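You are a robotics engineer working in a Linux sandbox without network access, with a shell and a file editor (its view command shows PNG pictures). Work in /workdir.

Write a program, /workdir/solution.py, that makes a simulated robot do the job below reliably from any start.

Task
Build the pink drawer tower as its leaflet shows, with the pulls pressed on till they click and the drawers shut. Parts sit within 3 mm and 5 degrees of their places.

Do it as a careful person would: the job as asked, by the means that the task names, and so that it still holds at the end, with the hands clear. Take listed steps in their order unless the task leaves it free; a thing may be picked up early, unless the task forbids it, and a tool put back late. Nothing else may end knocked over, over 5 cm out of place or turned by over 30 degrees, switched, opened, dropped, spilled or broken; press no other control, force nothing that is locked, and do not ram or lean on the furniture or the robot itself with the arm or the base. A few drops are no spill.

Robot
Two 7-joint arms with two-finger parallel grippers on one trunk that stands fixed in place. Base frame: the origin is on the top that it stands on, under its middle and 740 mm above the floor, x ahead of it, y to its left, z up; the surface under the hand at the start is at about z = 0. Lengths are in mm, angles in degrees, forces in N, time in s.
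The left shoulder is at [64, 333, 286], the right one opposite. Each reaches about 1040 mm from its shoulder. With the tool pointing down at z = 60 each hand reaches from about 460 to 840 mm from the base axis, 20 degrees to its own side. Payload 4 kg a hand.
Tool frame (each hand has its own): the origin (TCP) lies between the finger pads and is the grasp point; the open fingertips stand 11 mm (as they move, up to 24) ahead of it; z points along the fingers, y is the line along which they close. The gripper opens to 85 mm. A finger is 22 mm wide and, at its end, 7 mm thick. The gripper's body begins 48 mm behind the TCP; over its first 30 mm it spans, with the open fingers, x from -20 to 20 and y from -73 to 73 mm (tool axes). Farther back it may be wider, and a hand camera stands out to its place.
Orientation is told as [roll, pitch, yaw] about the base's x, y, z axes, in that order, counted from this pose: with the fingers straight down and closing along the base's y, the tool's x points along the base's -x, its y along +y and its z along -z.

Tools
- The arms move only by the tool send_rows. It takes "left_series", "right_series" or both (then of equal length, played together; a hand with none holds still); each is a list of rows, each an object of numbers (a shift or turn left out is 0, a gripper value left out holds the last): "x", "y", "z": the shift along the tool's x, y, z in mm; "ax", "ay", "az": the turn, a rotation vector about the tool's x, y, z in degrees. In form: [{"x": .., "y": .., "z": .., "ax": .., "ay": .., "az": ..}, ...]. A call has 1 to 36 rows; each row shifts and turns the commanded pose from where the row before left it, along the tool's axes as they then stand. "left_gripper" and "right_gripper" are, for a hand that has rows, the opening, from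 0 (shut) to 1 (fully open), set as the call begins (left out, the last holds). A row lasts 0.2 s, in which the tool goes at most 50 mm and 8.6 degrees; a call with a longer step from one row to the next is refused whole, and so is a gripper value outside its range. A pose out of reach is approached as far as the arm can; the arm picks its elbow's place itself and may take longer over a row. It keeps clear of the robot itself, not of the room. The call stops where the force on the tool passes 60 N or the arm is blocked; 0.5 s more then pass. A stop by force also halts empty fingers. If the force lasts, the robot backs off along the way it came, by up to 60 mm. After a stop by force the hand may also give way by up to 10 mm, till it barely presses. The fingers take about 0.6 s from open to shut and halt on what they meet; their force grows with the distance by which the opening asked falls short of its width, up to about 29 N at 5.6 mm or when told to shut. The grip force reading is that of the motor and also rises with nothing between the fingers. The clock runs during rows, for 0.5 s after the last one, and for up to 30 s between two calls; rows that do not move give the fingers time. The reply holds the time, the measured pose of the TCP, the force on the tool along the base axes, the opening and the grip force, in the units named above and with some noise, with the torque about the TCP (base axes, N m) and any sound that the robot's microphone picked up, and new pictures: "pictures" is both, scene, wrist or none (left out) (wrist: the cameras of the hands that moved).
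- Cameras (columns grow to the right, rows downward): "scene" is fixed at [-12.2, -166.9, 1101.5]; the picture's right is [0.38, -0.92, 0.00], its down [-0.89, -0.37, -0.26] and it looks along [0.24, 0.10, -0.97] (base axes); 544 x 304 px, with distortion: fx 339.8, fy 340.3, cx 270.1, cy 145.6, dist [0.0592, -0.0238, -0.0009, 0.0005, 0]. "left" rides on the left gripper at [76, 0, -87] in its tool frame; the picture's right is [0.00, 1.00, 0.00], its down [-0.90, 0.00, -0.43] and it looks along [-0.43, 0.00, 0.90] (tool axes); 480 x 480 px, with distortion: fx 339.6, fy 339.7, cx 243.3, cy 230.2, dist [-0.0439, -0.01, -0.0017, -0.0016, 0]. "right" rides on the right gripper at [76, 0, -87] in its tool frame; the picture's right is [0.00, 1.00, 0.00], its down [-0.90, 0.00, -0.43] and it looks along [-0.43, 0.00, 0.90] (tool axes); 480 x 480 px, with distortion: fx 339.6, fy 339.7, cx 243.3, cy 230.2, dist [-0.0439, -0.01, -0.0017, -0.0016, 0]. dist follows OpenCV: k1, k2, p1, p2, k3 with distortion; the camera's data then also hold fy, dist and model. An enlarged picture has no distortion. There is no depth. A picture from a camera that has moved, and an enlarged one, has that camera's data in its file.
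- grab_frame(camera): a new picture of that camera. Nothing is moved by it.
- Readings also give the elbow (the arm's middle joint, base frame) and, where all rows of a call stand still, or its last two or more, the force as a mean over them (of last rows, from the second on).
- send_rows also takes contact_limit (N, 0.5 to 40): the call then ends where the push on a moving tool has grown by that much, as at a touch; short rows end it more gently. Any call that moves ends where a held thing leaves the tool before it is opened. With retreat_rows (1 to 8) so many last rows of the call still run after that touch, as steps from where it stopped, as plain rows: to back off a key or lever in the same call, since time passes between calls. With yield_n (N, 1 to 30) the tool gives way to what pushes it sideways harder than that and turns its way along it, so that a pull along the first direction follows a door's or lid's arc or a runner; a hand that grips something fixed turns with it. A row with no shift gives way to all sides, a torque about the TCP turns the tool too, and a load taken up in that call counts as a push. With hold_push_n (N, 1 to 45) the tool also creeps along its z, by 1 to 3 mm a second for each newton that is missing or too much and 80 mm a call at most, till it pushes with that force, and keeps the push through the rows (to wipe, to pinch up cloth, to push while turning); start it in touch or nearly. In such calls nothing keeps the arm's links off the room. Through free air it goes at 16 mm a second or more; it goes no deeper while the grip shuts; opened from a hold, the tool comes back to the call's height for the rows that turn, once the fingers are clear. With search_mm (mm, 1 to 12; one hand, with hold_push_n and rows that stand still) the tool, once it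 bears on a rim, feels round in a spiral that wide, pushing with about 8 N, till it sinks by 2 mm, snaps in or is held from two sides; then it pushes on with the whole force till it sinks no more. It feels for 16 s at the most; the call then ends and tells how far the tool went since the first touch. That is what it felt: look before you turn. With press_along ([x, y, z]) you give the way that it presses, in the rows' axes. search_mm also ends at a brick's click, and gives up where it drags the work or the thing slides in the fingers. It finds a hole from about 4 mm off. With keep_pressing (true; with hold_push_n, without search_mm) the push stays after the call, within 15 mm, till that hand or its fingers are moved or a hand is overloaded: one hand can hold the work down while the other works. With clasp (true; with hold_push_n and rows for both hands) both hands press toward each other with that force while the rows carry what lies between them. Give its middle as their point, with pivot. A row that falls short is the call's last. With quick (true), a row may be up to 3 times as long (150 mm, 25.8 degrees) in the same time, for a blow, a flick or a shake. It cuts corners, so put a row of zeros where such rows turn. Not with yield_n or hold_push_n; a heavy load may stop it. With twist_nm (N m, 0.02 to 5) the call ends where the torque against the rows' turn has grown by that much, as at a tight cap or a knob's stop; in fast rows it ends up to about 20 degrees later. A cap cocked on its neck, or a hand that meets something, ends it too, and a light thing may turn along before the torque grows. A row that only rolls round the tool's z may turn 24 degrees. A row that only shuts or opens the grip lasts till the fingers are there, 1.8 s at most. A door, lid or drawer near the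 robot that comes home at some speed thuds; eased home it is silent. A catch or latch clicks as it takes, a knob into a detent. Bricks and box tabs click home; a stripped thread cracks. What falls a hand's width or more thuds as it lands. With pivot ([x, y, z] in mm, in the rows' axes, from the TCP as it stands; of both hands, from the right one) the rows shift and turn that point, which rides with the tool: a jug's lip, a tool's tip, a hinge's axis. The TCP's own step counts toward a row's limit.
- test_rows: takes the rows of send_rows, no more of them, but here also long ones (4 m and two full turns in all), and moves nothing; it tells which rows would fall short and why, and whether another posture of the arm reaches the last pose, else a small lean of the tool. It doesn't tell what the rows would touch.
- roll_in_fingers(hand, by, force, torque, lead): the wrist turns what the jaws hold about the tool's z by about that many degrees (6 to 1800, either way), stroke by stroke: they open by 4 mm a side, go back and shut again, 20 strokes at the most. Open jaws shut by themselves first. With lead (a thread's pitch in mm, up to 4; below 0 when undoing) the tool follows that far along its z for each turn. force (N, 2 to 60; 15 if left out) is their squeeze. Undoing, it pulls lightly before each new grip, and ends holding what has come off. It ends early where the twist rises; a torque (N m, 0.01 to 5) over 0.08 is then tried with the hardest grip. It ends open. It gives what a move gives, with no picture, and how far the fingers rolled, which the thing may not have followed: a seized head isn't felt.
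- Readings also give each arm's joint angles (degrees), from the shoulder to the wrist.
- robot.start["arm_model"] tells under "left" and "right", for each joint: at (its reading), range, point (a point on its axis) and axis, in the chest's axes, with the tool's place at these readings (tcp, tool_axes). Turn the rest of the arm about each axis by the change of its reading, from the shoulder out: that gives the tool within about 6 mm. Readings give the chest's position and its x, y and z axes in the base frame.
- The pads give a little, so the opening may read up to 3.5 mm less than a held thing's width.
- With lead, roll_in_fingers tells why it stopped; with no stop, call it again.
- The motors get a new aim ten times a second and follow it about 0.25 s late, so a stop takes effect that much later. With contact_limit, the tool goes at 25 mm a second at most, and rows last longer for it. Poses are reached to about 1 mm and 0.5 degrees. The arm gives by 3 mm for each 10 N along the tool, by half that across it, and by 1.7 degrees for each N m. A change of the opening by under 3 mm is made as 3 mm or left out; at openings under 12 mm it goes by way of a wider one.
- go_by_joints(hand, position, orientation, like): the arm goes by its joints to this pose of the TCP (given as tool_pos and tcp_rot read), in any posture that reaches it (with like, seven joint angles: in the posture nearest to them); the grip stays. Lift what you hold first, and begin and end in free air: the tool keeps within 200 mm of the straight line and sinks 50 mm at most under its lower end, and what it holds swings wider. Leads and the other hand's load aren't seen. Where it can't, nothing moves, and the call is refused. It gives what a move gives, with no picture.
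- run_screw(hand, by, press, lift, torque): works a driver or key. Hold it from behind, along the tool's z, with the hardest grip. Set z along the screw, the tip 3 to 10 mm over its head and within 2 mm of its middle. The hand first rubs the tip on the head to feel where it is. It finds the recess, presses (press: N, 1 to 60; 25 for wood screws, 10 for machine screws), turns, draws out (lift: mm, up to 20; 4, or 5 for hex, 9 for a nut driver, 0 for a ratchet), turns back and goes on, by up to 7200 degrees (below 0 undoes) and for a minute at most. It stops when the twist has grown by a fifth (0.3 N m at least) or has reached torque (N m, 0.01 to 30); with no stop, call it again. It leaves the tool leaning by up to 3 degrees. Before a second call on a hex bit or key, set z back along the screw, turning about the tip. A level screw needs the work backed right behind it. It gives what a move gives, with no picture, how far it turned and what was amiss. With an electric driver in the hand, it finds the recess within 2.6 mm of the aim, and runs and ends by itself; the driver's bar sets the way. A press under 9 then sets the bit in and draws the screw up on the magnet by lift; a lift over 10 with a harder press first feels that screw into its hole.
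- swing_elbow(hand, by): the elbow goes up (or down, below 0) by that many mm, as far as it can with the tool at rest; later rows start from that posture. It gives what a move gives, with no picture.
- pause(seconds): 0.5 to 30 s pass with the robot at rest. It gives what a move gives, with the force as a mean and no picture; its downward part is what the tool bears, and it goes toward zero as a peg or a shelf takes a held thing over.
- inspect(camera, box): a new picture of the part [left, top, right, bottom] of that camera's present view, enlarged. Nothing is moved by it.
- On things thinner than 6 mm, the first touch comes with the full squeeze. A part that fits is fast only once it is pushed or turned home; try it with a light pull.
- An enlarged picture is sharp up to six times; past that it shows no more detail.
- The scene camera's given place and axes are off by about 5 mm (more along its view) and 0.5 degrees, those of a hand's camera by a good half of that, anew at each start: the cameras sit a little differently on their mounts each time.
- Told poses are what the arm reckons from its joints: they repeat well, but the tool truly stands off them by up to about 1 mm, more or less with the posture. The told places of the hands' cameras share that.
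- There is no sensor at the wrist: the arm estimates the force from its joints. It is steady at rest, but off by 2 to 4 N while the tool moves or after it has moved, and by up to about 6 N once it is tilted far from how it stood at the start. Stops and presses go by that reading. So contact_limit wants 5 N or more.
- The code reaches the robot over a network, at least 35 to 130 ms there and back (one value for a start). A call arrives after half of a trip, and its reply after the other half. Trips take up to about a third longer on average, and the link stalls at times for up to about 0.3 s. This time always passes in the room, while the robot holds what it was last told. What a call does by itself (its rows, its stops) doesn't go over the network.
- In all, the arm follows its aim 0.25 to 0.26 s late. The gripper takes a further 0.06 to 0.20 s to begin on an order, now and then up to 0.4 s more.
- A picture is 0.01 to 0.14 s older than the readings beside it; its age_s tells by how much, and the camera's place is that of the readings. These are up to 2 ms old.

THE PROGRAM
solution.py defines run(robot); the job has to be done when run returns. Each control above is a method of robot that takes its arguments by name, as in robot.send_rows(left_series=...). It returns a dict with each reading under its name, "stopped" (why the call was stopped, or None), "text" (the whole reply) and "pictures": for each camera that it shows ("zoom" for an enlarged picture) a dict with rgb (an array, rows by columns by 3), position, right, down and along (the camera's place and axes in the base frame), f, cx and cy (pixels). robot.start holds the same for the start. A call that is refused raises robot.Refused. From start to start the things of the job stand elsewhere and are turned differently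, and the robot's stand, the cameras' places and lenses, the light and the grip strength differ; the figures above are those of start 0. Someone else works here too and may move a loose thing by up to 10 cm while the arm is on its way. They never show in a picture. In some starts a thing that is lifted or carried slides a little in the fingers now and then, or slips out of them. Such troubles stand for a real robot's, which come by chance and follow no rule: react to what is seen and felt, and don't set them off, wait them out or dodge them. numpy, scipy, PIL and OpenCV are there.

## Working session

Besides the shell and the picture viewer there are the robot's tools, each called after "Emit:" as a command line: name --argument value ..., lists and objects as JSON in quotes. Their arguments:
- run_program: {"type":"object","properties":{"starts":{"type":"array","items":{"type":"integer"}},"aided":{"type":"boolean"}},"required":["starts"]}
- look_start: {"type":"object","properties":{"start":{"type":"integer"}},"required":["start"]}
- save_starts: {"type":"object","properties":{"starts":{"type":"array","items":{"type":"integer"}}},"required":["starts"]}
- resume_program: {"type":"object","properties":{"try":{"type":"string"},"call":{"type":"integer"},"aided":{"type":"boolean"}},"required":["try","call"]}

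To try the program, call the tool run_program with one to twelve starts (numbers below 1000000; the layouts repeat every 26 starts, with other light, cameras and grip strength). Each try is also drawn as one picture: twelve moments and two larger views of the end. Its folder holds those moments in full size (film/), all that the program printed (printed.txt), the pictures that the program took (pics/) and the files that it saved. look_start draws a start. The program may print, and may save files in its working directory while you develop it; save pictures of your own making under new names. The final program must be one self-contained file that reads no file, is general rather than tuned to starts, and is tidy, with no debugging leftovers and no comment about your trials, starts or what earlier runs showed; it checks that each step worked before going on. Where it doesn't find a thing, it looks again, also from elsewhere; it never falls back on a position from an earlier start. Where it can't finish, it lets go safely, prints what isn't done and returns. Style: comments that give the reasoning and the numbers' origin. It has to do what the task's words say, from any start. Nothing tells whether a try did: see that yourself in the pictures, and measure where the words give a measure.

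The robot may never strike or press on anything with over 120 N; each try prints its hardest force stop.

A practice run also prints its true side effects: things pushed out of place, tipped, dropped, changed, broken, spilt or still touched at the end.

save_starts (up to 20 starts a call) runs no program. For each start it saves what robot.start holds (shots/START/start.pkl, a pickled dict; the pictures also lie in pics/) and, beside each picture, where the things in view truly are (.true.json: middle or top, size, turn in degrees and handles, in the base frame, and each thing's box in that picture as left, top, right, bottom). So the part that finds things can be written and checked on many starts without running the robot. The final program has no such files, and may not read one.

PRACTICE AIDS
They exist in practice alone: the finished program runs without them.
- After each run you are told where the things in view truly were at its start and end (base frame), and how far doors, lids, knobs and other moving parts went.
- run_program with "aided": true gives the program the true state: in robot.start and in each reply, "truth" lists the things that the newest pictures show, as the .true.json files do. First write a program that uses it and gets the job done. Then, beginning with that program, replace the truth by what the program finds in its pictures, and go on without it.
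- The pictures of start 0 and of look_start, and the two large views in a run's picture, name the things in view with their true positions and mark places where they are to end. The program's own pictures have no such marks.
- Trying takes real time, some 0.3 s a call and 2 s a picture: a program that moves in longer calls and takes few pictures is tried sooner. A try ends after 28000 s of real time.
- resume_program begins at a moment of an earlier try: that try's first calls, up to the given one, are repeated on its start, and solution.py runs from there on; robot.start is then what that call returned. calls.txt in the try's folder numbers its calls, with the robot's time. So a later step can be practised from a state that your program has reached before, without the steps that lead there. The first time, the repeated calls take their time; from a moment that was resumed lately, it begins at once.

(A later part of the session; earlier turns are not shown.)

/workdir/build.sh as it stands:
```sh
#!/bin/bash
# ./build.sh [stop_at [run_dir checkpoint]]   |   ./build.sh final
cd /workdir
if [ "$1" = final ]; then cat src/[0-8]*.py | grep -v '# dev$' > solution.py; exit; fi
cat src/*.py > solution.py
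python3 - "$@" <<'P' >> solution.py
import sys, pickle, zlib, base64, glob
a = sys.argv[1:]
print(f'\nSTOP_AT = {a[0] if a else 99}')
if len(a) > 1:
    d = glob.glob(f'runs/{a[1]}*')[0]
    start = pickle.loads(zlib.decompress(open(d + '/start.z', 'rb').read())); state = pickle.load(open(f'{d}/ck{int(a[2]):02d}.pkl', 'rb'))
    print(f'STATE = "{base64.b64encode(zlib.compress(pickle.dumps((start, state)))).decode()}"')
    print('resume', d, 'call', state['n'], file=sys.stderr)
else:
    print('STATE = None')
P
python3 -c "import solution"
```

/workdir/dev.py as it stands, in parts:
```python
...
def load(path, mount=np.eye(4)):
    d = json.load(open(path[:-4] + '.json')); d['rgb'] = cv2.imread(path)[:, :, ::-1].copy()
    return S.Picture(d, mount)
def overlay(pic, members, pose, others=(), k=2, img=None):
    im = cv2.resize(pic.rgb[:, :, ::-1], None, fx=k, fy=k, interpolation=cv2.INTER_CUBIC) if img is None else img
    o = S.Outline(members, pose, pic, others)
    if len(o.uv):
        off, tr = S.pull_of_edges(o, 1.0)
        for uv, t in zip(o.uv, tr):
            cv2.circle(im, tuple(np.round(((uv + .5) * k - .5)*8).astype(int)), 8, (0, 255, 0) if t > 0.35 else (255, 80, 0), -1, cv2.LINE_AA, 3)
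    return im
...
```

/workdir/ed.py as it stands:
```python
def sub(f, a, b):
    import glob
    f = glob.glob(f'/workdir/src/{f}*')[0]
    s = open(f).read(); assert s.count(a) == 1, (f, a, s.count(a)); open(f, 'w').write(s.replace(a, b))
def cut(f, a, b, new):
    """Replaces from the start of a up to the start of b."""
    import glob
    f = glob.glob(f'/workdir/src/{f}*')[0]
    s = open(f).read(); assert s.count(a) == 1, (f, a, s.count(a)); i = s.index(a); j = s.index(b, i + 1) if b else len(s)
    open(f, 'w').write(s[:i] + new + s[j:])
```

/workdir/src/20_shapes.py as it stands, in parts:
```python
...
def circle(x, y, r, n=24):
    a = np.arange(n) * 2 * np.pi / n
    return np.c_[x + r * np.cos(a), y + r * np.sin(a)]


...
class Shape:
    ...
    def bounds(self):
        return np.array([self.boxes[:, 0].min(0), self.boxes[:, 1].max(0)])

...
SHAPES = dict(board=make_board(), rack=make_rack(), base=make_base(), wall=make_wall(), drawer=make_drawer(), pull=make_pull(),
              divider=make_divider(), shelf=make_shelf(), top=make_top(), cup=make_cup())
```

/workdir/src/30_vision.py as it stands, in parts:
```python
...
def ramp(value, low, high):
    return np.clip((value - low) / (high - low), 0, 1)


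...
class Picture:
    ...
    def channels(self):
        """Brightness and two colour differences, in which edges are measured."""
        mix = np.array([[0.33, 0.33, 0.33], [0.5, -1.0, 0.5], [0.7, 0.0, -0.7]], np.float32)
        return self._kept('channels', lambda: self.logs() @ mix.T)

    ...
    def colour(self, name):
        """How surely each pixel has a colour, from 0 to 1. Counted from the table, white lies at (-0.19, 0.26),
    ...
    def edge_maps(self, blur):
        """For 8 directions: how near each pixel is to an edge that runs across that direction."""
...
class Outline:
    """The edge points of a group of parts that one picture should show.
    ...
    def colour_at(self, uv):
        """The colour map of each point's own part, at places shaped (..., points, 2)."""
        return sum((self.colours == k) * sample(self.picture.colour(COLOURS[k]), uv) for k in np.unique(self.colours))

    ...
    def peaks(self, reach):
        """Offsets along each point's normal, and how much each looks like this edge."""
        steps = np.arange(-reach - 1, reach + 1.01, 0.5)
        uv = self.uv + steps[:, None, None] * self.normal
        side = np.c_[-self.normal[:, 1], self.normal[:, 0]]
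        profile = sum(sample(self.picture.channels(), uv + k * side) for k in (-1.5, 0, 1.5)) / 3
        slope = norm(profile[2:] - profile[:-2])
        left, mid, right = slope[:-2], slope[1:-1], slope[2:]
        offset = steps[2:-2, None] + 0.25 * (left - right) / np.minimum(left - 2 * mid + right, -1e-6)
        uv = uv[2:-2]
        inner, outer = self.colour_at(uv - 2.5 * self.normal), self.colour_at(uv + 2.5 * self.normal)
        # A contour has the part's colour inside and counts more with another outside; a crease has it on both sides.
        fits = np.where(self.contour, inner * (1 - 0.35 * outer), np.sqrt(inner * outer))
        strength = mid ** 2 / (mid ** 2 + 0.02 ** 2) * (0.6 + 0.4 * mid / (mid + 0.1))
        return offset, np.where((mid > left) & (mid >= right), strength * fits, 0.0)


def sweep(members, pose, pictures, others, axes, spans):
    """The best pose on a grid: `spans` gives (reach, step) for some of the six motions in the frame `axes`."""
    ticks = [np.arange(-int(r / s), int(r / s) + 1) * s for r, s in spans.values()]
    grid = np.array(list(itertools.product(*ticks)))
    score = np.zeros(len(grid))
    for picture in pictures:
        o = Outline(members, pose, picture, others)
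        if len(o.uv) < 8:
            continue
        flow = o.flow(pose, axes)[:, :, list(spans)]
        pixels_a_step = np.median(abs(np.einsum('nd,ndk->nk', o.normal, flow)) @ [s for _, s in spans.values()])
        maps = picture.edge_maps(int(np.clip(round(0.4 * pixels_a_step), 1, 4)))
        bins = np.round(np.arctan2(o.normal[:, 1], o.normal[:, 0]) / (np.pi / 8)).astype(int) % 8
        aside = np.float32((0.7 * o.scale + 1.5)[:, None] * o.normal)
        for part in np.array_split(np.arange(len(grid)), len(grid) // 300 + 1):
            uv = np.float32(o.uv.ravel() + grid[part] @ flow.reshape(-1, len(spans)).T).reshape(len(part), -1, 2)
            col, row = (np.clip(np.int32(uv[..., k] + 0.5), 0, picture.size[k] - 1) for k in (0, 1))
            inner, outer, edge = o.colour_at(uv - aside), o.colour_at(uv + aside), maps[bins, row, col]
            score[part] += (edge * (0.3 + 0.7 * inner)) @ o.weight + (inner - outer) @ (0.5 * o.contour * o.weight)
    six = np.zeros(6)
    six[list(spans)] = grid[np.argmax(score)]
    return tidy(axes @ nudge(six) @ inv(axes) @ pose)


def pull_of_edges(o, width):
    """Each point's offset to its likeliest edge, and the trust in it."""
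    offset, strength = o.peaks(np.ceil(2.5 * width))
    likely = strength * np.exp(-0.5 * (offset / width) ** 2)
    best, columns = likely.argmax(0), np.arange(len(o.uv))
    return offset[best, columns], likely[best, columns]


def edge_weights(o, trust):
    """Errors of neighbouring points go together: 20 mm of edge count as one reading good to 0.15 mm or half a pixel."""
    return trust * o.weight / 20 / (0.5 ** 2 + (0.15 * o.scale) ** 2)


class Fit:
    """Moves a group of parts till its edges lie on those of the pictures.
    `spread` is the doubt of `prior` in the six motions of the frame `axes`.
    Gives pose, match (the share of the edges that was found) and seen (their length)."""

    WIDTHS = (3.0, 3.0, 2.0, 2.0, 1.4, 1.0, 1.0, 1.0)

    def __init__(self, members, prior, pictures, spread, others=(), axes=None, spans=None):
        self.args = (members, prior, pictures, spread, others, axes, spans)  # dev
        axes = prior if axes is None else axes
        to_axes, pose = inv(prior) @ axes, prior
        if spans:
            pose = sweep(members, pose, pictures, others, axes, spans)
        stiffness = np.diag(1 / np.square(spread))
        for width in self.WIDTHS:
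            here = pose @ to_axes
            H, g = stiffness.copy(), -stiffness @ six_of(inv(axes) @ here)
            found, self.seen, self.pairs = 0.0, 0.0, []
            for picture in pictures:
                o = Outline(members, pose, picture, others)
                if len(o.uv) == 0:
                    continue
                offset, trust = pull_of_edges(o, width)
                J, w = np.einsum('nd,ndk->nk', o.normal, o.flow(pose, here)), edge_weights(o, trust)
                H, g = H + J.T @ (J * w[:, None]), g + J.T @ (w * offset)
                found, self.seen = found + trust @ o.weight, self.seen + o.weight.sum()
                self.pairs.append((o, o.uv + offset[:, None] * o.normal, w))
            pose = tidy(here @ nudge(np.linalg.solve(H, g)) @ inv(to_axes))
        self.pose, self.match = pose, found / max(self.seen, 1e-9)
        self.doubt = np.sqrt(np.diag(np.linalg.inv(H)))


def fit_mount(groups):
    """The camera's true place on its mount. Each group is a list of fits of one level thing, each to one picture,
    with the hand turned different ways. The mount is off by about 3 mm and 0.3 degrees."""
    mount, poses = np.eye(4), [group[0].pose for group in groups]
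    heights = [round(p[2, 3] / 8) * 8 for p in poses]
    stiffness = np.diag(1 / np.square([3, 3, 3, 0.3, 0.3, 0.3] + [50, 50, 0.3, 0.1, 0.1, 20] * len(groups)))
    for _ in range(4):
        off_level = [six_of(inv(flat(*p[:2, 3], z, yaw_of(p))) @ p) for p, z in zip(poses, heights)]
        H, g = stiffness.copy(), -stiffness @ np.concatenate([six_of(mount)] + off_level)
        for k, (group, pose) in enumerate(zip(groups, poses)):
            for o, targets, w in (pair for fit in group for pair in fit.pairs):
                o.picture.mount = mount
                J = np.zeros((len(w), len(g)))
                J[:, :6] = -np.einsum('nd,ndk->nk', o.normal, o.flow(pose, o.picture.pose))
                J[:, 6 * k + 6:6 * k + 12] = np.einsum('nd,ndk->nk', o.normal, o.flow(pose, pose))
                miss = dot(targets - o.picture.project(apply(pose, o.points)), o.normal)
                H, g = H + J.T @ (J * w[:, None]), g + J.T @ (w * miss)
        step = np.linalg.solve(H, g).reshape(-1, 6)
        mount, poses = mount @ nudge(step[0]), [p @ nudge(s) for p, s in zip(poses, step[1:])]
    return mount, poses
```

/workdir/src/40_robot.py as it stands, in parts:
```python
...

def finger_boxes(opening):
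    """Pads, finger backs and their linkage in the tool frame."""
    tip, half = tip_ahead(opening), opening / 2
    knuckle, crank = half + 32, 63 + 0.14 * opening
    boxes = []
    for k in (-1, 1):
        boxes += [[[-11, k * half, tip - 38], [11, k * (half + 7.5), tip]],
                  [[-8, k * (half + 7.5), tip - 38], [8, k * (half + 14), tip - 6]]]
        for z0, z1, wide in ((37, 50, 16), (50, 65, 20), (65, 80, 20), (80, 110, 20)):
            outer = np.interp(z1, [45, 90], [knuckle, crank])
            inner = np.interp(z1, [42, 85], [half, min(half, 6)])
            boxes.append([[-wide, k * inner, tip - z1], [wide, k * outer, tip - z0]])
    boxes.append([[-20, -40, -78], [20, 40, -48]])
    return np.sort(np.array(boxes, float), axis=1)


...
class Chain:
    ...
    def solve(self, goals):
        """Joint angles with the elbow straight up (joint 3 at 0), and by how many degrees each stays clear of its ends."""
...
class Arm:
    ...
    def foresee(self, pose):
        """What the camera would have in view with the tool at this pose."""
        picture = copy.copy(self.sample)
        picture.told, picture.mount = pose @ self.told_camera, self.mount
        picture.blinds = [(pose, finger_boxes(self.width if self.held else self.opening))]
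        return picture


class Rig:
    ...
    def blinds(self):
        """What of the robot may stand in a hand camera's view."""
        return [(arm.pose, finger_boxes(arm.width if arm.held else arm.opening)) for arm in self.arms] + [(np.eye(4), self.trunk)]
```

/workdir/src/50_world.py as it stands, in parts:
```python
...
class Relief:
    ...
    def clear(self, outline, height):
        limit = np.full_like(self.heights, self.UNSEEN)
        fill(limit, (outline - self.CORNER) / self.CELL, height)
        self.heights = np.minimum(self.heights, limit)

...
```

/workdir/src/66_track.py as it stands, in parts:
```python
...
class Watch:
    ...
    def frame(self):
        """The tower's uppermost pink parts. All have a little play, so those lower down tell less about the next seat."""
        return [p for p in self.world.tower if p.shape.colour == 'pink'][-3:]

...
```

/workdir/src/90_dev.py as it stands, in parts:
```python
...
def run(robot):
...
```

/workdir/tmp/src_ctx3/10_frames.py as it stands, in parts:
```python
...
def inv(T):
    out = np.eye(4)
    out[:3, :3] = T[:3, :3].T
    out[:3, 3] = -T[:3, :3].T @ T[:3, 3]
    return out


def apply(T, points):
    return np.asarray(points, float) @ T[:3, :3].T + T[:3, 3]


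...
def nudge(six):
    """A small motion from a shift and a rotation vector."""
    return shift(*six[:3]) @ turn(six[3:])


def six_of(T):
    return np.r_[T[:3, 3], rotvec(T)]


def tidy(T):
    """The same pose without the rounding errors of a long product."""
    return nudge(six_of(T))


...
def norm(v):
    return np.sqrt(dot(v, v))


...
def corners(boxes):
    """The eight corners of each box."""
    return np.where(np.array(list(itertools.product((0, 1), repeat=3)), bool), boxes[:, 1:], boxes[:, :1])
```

View /workdir/tmp/a.png

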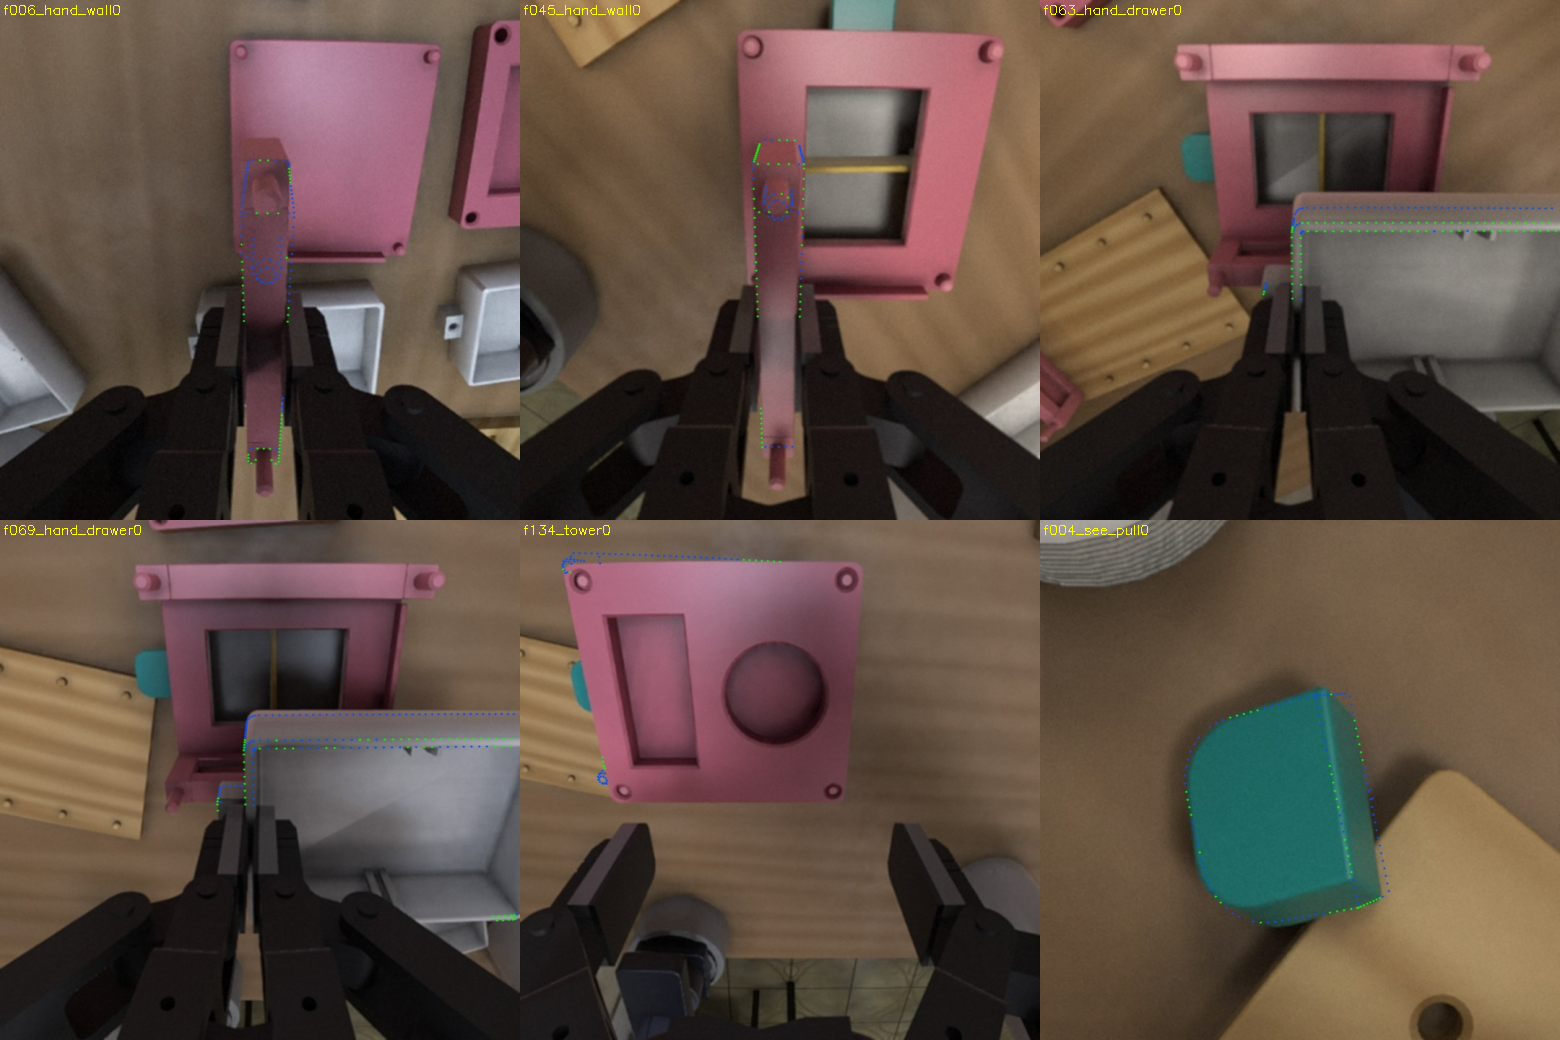

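```bash
cd /workdir && cat >> dev.py <<'E'
class Rec: pass
def fits(run, names=None):
    """The Fit inputs that a run logged."""
    import pickle
    d = glob.glob(f'runs/{run}*')[0]
    metas = [(f[:-5] + '.png', json.load(open(f))) for f in sorted(glob.glob(d + '/pics/*.json')) if 'true' not in f]
    key = np.array([m['position'] + m['along'] + [m['f']] for _, m in metas])
    out, fh = [], open(d + '/fits.pkl', 'rb')
    while True:
        try: n, name, members, prior, pics, spread, others, axes, spans, pose = pickle.load(fh)
        except EOFError: break
        if names and not name.startswith(names): continue
        r = Rec(); r.n, r.name, r.kinds, r.prior, r.spread, r.others, r.axes, r.spans, r.pose, r.run = n, name, members, prior, spread, others, axes, spans, pose, run
        r.pics = []
        for told, f, mount, blinds, arm in pics:
            k = np.argmin(abs(key - np.r_[told[:3, 3], told[:3, 2], f[0]]) @ [1, 1, 1, 100, 100, 100, 1])
            r.pics.append((metas[k][0], mount, blinds)); r.arm = arm
        out.append(r)
    return out
def pictures(r):
    out = []
    for f, mount, blinds in r.pics:
        p = load(f, mount); p.blinds = []
        for pose, boxes in blinds:
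            if len(boxes) == 13 and hasattr(S, 'finger_blinds'): boxes = S.finger_blinds(2 * boxes[6, 0, 1])
            p.blinds.append((pose, boxes))
        out.append(p)
    return out
def members(r): return [(S.SHAPES[k], T) for k, T in r.kinds]
def draw(fit, k=1.5):
    ims = []
    for o, targets, w in fit.pairs:
        im = cv2.resize(o.picture.rgb[:, :, ::-1], None, fx=k, fy=k, interpolation=cv2.INTER_CUBIC)
        for uv, t in zip(o.uv, w / S.edge_weights(o, 1.0)):
            cv2.circle(im, tuple(np.round(((uv + .5) * k - .5) * 8).astype(int)), 7, (0, 255, 0) if t > 0.3 else (255, 80, 0), -1, cv2.LINE_AA, 3)
        ims.append(im)
    return ims
E
cat mont.py | head -20; python3 - <<'E'
from dev import *
from mont import mont
R = {(r.run[-2:], r.n): r for run in ('020_start27', '020_start34') for r in fits(run, 'hand')}
ims = []
for key in (('34', 6), ('27', 63), ('34', 69)):
    p = pictures(R[key])[0]; kind = R[key].kinds[0][0]
    ims.append(overlay(p, members(R[key]), R[key].prior, k=1.5)[100:720, 150:650])
for key in (('34', 6), ('27', 63), ('34', 69)):
    p = pictures(R[key])[0]; kind = R[key].kinds[0][0]
    c = p.colour(S.SHAPES[kind].colour); g = np.sqrt(sum((cv2.Sobel(p.channels(), cv2.CV_32F, *d, scale=1/8)**2).sum(-1) for d in ((1,0),(0,1))))
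    im = np.uint8(255 * np.dstack([c * .5, np.clip(g / 0.06, 0, 1), c * .5]))
    ims.append(cv2.resize(im, None, fx=1.5, fy=1.5)[100:720, 150:650])
cv2.imwrite('tmp/a.png', np.vstack([np.hstack(ims[:3]), np.hstack(ims[3:])]))
E
```

```text
import cv2, sys, glob, numpy as np
def mont(fs, out, cols=4, size=480, rot=False):
    ims=[]
    for f in fs:
        im=cv2.imread(f) if isinstance(f,str) else f
        if rot: im=im[::-1,::-1].copy()
        s=size/max(im.shape[:2]); im=cv2.resize(im,None,fx=s,fy=s,interpolation=cv2.INTER_CUBIC if s>1 else cv2.INTER_AREA)
        c=np.zeros((size,size,3),np.uint8); c[:im.shape[0],:im.shape[1]]=im[:size,:size]
        if isinstance(f,str): cv2.putText(c,f.split('/')[-1][:-4],(3,14),0,0.45,(0,255,255),1)
        ims.append(c)
    while len(ims)%cols: ims.append(np.zeros_like(ims[0]))
    cv2.imwrite(out,np.vstack([np.hstack(ims[i:i+cols]) for i in range(0,len(ims),cols)]))
if __name__=='__main__':
    mont(sys.argv[4:], sys.argv[1], int(sys.argv[2]), int(sys.argv[3]))
```

View /workdir/tmp/a.png

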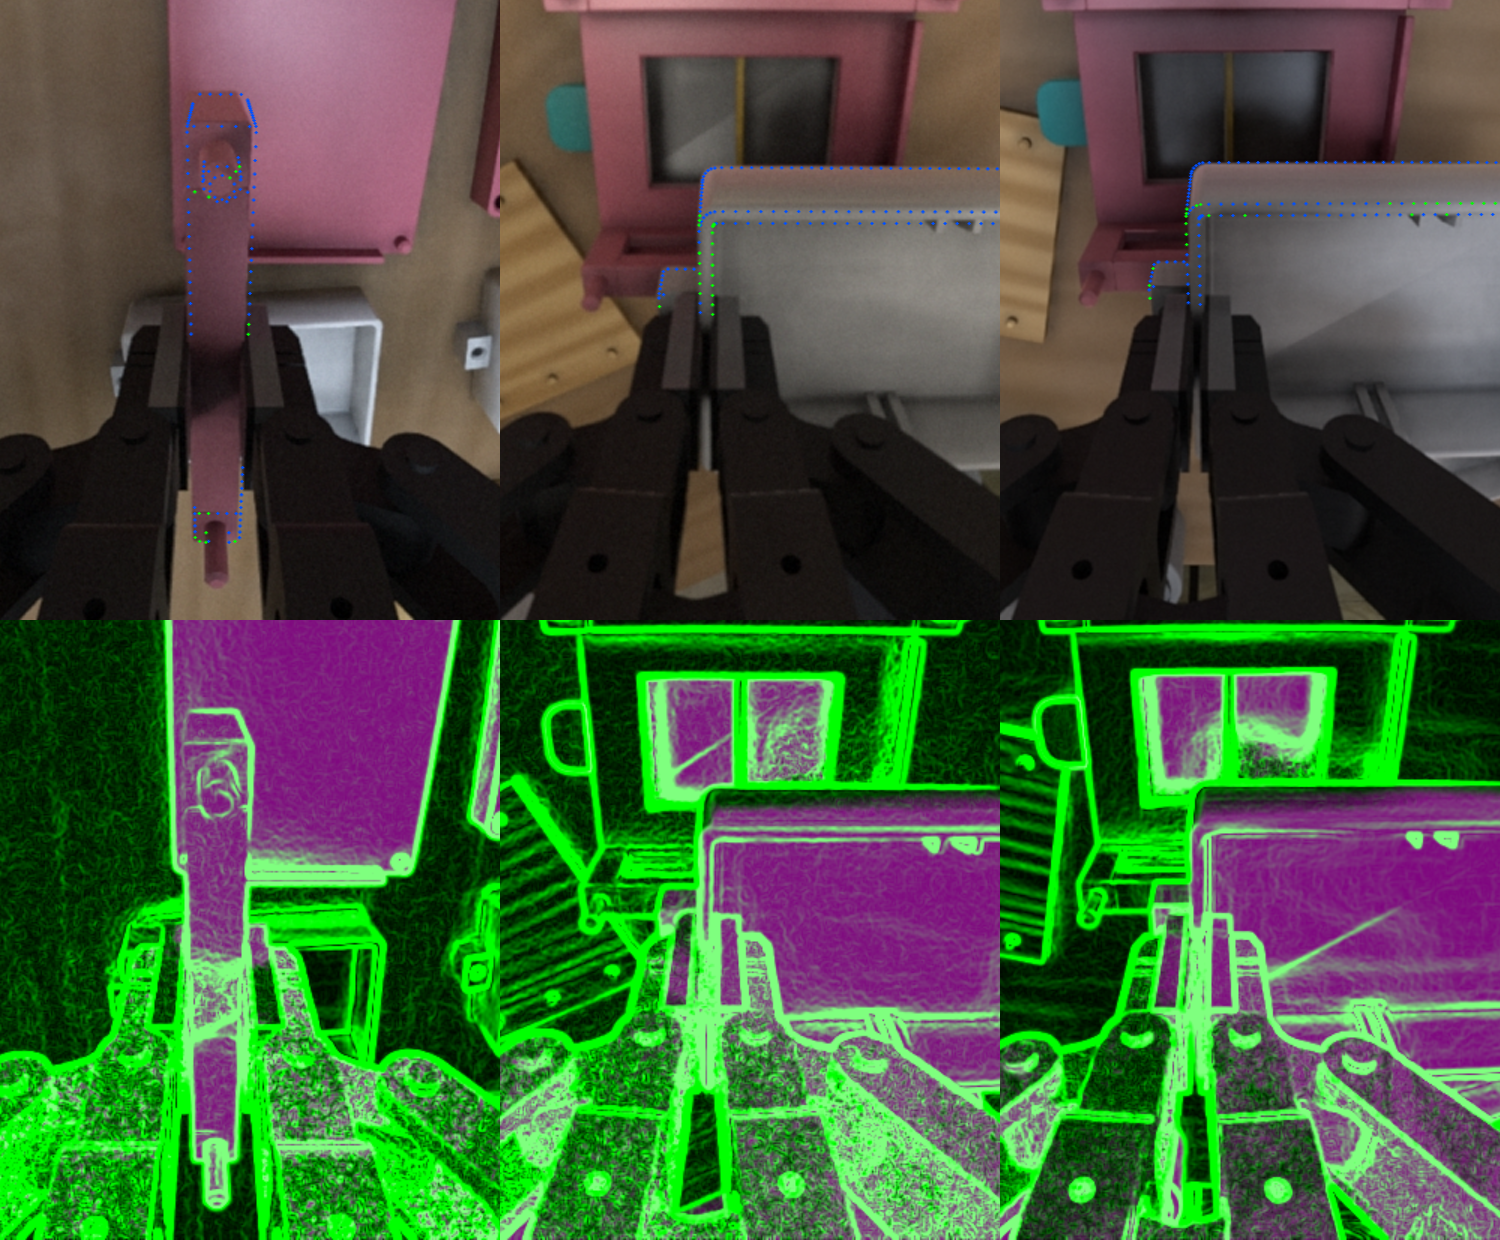

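```bash
cd /workdir && python3 - <<'E'
from ed import *
cut('30', '        inner, outer = self.colour_at(uv - 2.5', 'def pull_of_edges', '''        inner, outer = self.colour_at(uv - 2.5 * self.normal), self.colour_at(uv + 2.5 * self.normal)
        # A contour has the part's colour inside and counts more with another outside; a crease has it on both sides.
        # Light from the neighbours tints a part, so the wrong colour only weakens an edge.
        fits = np.where(self.contour, inner * (1 - P['outer'] * outer), np.sqrt(inner * outer))
        strength = mid ** 2 / (mid ** 2 + P['s0'] ** 2) * (0.6 + 0.4 * mid / (mid + 0.1))
        return offset, np.where((mid > left) & (mid >= right), strength * (P['floor'] + (1 - P['floor']) * fits), 0.0), fits


P = dict(floor=0.5, outer=0.35, s0=0.02, region=0.25, sfloor=0.5)


def sweep(members, pose, pictures, others, axes, spans, count):
    """The best few poses on a grid: `spans` gives (reach, step) for some of the six motions in the frame `axes`."""
    ticks = [np.arange(-int(r / s), int(r / s) + 1) * s for r, s in spans.values()]
    grid = np.array(list(itertools.product(*ticks)))
    score = np.zeros(len(grid))
    for picture in pictures:
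        o = Outline(members, pose, picture, others)
        if len(o.uv) < 8:
            continue
        flow = o.flow(pose, axes)[:, :, list(spans)]
        pixels_a_step = np.median(abs(np.einsum('nd,ndk->nk', o.normal, flow)) @ [s for _, s in spans.values()])
        maps = picture.edge_maps(int(np.clip(round(0.4 * pixels_a_step), 1, 4)))
        bins = np.round(np.arctan2(o.normal[:, 1], o.normal[:, 0]) / (np.pi / 8)).astype(int) % 8
        aside = np.float32((0.7 * o.scale + 1.5)[:, None] * o.normal)
        for part in np.array_split(np.arange(len(grid)), len(grid) // 300 + 1):
            uv = np.float32(o.uv.ravel() + grid[part] @ flow.reshape(-1, len(spans)).T).reshape(len(part), -1, 2)
            col, row = (np.clip(np.int32(uv[..., k] + 0.5), 0, picture.size[k] - 1) for k in (0, 1))
            inner, outer, edge = o.colour_at(uv - aside), o.colour_at(uv + aside), maps[bins, row, col]
            score[part] += (edge * (P['sfloor'] + (1 - P['sfloor']) * inner)) @ o.weight + (inner - outer) @ (P['region'] * o.contour * o.weight)
    peaks = np.flatnonzero(score >= ndimage.maximum_filter(score.reshape([len(t) for t in ticks]), 3).ravel())
    steps = grid[peaks[np.argsort(-score[peaks])[:count]]] @ np.eye(6)[list(spans)]
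    return [tidy(axes @ nudge(six) @ inv(axes) @ pose) for six in steps]


''')
cut('30', 'def pull_of_edges', 'def edge_weights', '''def pull_of_edges(o, width):
    """Each point's offset to its likeliest edge, the trust in it, and how well its colour fits."""
    offset, strength, colour = o.peaks(np.ceil(2.5 * width))
    likely = strength * np.exp(-0.5 * (offset / width) ** 2)
    best = likely.argmax(0), np.arange(len(o.uv))
    return offset[best], likely[best], colour[best]


''')
cut('30', 'class Fit:', 'def fit_mount', '''class Fit:
    """Moves a group of parts from the pose `start` till its edges lie on those of the pictures.
    `spread` is the doubt of `prior` in the six motions of the frame `axes`. Gives the pose, the length of edge
    that is `seen`, the share of it that was found (`match`), and a `merit` by which to compare fits."""

    WIDTHS = (3.0, 3.0, 2.0, 2.0, 1.4, 1.0, 1.0, 1.0)

    def __init__(self, members, prior, pictures, spread, others, axes, start):
        to_axes, pose = inv(prior) @ axes, start
        stiffness = np.diag(1 / np.square(spread))
        for width in self.WIDTHS:
            here = pose @ to_axes
            off = six_of(inv(axes) @ here)
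            H, g = stiffness.copy(), -stiffness @ off
            found, coloured, self.seen, self.pairs = 0.0, 0.0, 0.0, []
            for picture in pictures:
                o = Outline(members, pose, picture, others)
                if len(o.uv) == 0:
                    continue
                offset, trust, colour = pull_of_edges(o, width)
                J, w = np.einsum('nd,ndk->nk', o.normal, o.flow(pose, here)), edge_weights(o, trust)
                H, g = H + J.T @ (J * w[:, None]), g + J.T @ (w * offset)
                found, coloured, self.seen = found + trust @ o.weight, coloured + colour @ o.weight, self.seen + o.weight.sum()
                self.pairs.append((o, o.uv + offset[:, None] * o.normal, w))
            pose = tidy(here @ nudge(np.linalg.solve(H, g)) @ inv(to_axes))
        self.pose, self.colour = pose, coloured / max(self.seen, 1e-9)
        self.match = found / max(self.seen, 1e-9) * ramp(self.colour, 0.05, 0.4)
        self.merit = self.seen * (self.match - 0.25) - P['pen'] * off @ stiffness @ off
        self.doubt = np.sqrt(np.diag(np.linalg.inv(H)))  # dev


P['pen'] = 2.0


def best_fit(members, prior, pictures, spread, others, axes, spans, count=3):
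    """The best of the fits from a sweep's `count` best poses and, if more than one is asked for, from the prior itself."""
    starts = sweep(members, prior, pictures, others, axes, spans, count) + [prior] * (count > 1)
    fit = max((Fit(members, prior, pictures, spread, others, axes, start) for start in starts), key=lambda f: f.merit)
    fit.args = (members, prior, pictures, spread, others, axes, spans)  # dev
    return fit


''')
sub('40', '''def finger_boxes(opening):
    """Pads, finger backs and their linkage in the tool frame."""''', '''def finger_boxes(opening, palm=48):
    """Pads, finger backs, their linkage and the palm, which begins `palm` mm behind the TCP, in the tool frame."""''')
sub('40', "    boxes.append([[-20, -40, -78], [20, 40, -48]])\n    return np.sort(np.array(boxes, float), axis=1)\n", '''    boxes.append([[-20, -40, -78], [20, 40, -palm]])
    return np.sort(np.array(boxes, float), axis=1)


def finger_blinds(opening):
    """What of the gripper hides things from its own camera, which sees past the palm's round shoulder."""
    return finger_boxes(opening, 57)
''')
sub('40', "[(pose, finger_boxes(self.width if self.held else self.opening))]", "[(pose, finger_blinds(self.width if self.held else self.opening))]")
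sub('40', "[(arm.pose, finger_boxes(arm.width if", "[(arm.pose, finger_blinds(arm.width if")
E
sed -i 's/off, tr = S.pull_of_edges(o, 1.0)/off, tr, _ = S.pull_of_edges(o, 1.0)/' dev.py; ./build.sh
cat > t12.py <<'E'
# in-hand fits: recovery from simulated slides
from dev import *
import sys, re
def first_fits(runs):
    for run in runs:
        last = None
        for r in fits(run):
            if r.name.startswith('hand') and last and last.startswith('see'): yield r
            last = r.name
def shrink(p, point):
    k = 5 / (p.f[0] / S.norm(point - p.pose[:3, 3]))
    if k < 0.9:
        p.rgb = cv2.resize(p.rgb, None, fx=k, fy=k, interpolation=cv2.INTER_AREA); p.f = p.f * k; p.centre = (p.centre + .5) * k - .5; p.size = np.array(p.rgb.shape[1::-1])
    return p
def err(kind, A, B):
    c = S.corners(S.SHAPES[kind].bounds[None])[0][::2]
    return S.norm(S.apply(A, c) - S.apply(B, c)).max()
if __name__ == '__main__':
  R = list(first_fits(['020_start27', '020_start34']))
  for spec in sys.argv[1:]:
    keep = dict(S.P); S.P.update(eval(f'dict({spec})')); rng = np.random.default_rng(0); res = {}
    for r in R:
        kind = r.kinds[0][0]; pics = [shrink(p, r.prior[:3, 3]) for p in pictures(r)]
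        spread, spans = (4, 0.5, 4, 1, 6, 1), {0: (9, 1), 2: (9, 1), 4: (14, 2)}
        ref = S.Fit(members(r), r.prior, pics, (0.8, 0.5, 0.8, 0.7, 1, 0.7), (), r.axes, r.prior)
        out = [ref.match, err(kind, ref.pose, r.prior)]
        for k in range(3):
            M = r.axes @ S.nudge(rng.uniform(-1, 1, 6) * [5, 0, 5, 0, 8, 0] * (k > 0))
            f = S.best_fit(members(r), M @ S.inv(r.axes) @ r.prior, pics, spread, (), M, spans, S.P.get('count', 3))
            out.append(err(kind, f.pose, ref.pose))
        res.setdefault(kind, []).append(out)
    print(spec)
    for kind, v in res.items():
        v = np.array(v); print(f'  {kind:8s} n{len(v)} match {v[:,0].min():.2f}/{v[:,0].mean():.2f} ref-prior {v[:,1].mean():.1f}/{v[:,1].max():.1f} still {np.median(v[:,2]):.1f}/{v[:,2].max():.1f} slid {np.median(v[:,3:]):.1f} bad {np.mean(v[:,3:] > 2):.2f}', flush=True)
    S.P.clear(); S.P.update(keep)
E
(python3 t12.py "" "floor=0.8,sfloor=0.8,region=0.1" > tmp/o1.txt 2>&1 & python3 t12.py "s0=0.01" "s0=0.01,count=6,outer=0.1" > tmp/o2.txt 2>&1; wait); cat tmp/o1.txt tmp/o2.txt
```

```text
  wall     n12 match 0.45/0.54 ref-prior 0.7/1.2 still 0.3/4.1 slid 0.3 bad 0.29
  drawer   n5 match 0.41/0.48 ref-prior 0.8/1.0 still 0.7/2.5 slid 1.2 bad 0.10
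  pull     n9 match 0.04/0.31 ref-prior 0.5/1.0 still 1.3/4.8 slid 2.2 bad 0.56
  divider  n5 match 0.37/0.43 ref-prior 0.4/0.5 still 2.1/2.4 slid 5.5 bad 0.90
  shelf    n3 match 0.42/0.56 ref-prior 0.8/0.8 still 0.1/2.6 slid 0.2 bad 0.33
  top      n9 match 0.55/0.60 ref-prior 1.4/4.3 still 0.1/0.5 slid 0.1 bad 0.00
floor=0.8,sfloor=0.8,region=0.1
  wall     n12 match 0.49/0.57 ref-prior 0.7/1.2 still 0.3/4.1 slid 0.3 bad 0.25
  drawer   n5 match 0.51/0.59 ref-prior 0.9/1.1 still 0.9/2.4 slid 1.2 bad 0.20
  pull     n9 match 0.05/0.34 ref-prior 0.4/1.0 still 1.0/4.8 slid 1.9 bad 0.50
  divider  n5 match 0.41/0.47 ref-prior 0.4/0.5 still 2.3/2.3 slid 5.7 bad 1.00
  shelf    n3 match 0.45/0.58 ref-prior 0.8/0.9 still 0.1/2.6 slid 0.3 bad 0.33
  top      n9 match 0.58/0.62 ref-prior 1.4/4.3 still 0.1/0.4 slid 0.1 bad 0.00
s0=0.01
  wall     n12 match 0.50/0.57 ref-prior 0.7/1.3 still 0.3/4.1 slid 0.7 bad 0.46
  drawer   n5 match 0.44/0.51 ref-prior 0.8/1.0 still 1.6/2.6 slid 1.3 bad 0.10
  pull     n9 match 0.08/0.34 ref-prior 0.4/1.0 still 1.4/4.9 slid 2.2 bad 0.56
  divider  n5 match 0.38/0.44 ref-prior 0.4/0.5 still 2.2/2.5 slid 5.7 bad 0.90
  shelf    n3 match 0.46/0.59 ref-prior 0.8/0.8 still 0.1/2.6 slid 0.2 bad 0.33
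  top      n9 match 0.38/0.60 ref-prior 1.1/2.3 still 0.1/2.3 slid 0.1 bad 0.06
s0=0.01,count=6,outer=0.1
  wall     n12 match 0.55/0.62 ref-prior 0.7/1.3 still 0.2/4.1 slid 0.7 bad 0.46
  drawer   n5 match 0.46/0.53 ref-prior 0.8/1.0 still 2.2/2.5 slid 1.3 bad 0.10
  pull     n9 match 0.11/0.35 ref-prior 0.4/1.0 still 1.4/4.9 slid 2.1 bad 0.61
  divider  n5 match 0.38/0.44 ref-prior 0.4/0.5 still 2.2/2.6 slid 5.3 bad 0.90
  shelf    n3 match 0.50/0.61 ref-prior 0.8/0.8 still 0.1/2.6 slid 0.3 bad 0.33
  top      n9 match 0.40/0.62 ref-prior 1.1/2.2 still 0.1/2.2 slid 0.1 bad 0.06
```

```bash
cd /workdir; wc -l src/*; cat build.sh
```

```text
    13 src/00_head.py
    98 src/10_frames.py
   227 src/20_shapes.py
   350 src/30_vision.py
   294 src/40_robot.py
   162 src/45_find.py
   147 src/50_world.py
   150 src/55_grips.py
   163 src/60_travel.py
   107 src/65_survey.py
   174 src/66_track.py
   128 src/70_hands.py
   141 src/80_job.py
    84 src/90_dev.py
  2238 total
#!/bin/bash
# ./build.sh [stop_at [run_dir checkpoint]]   |   ./build.sh final
cd /workdir
if [ "$1" = final ]; then cat src/[0-8]*.py | grep -v '# dev$' > solution.py; exit; fi
cat src/*.py > solution.py
python3 - "$@" <<'P' >> solution.py
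import sys, pickle, zlib, base64, glob
a = sys.argv[1:]
print(f'\nSTOP_AT = {a[0] if a else 99}')
if len(a) > 1:
    d = glob.glob(f'runs/{a[1]}*')[0]
    start = pickle.loads(zlib.decompress(open(d + '/start.z', 'rb').read())); state = pickle.load(open(f'{d}/ck{int(a[2]):02d}.pkl', 'rb'))
    print(f'STATE = "{base64.b64encode(zlib.compress(pickle.dumps((start, state)))).decode()}"')
    print('resume', d, 'call', state['n'], file=sys.stderr)
else:
    print('STATE = None')
P
python3 -c "import solution"
```

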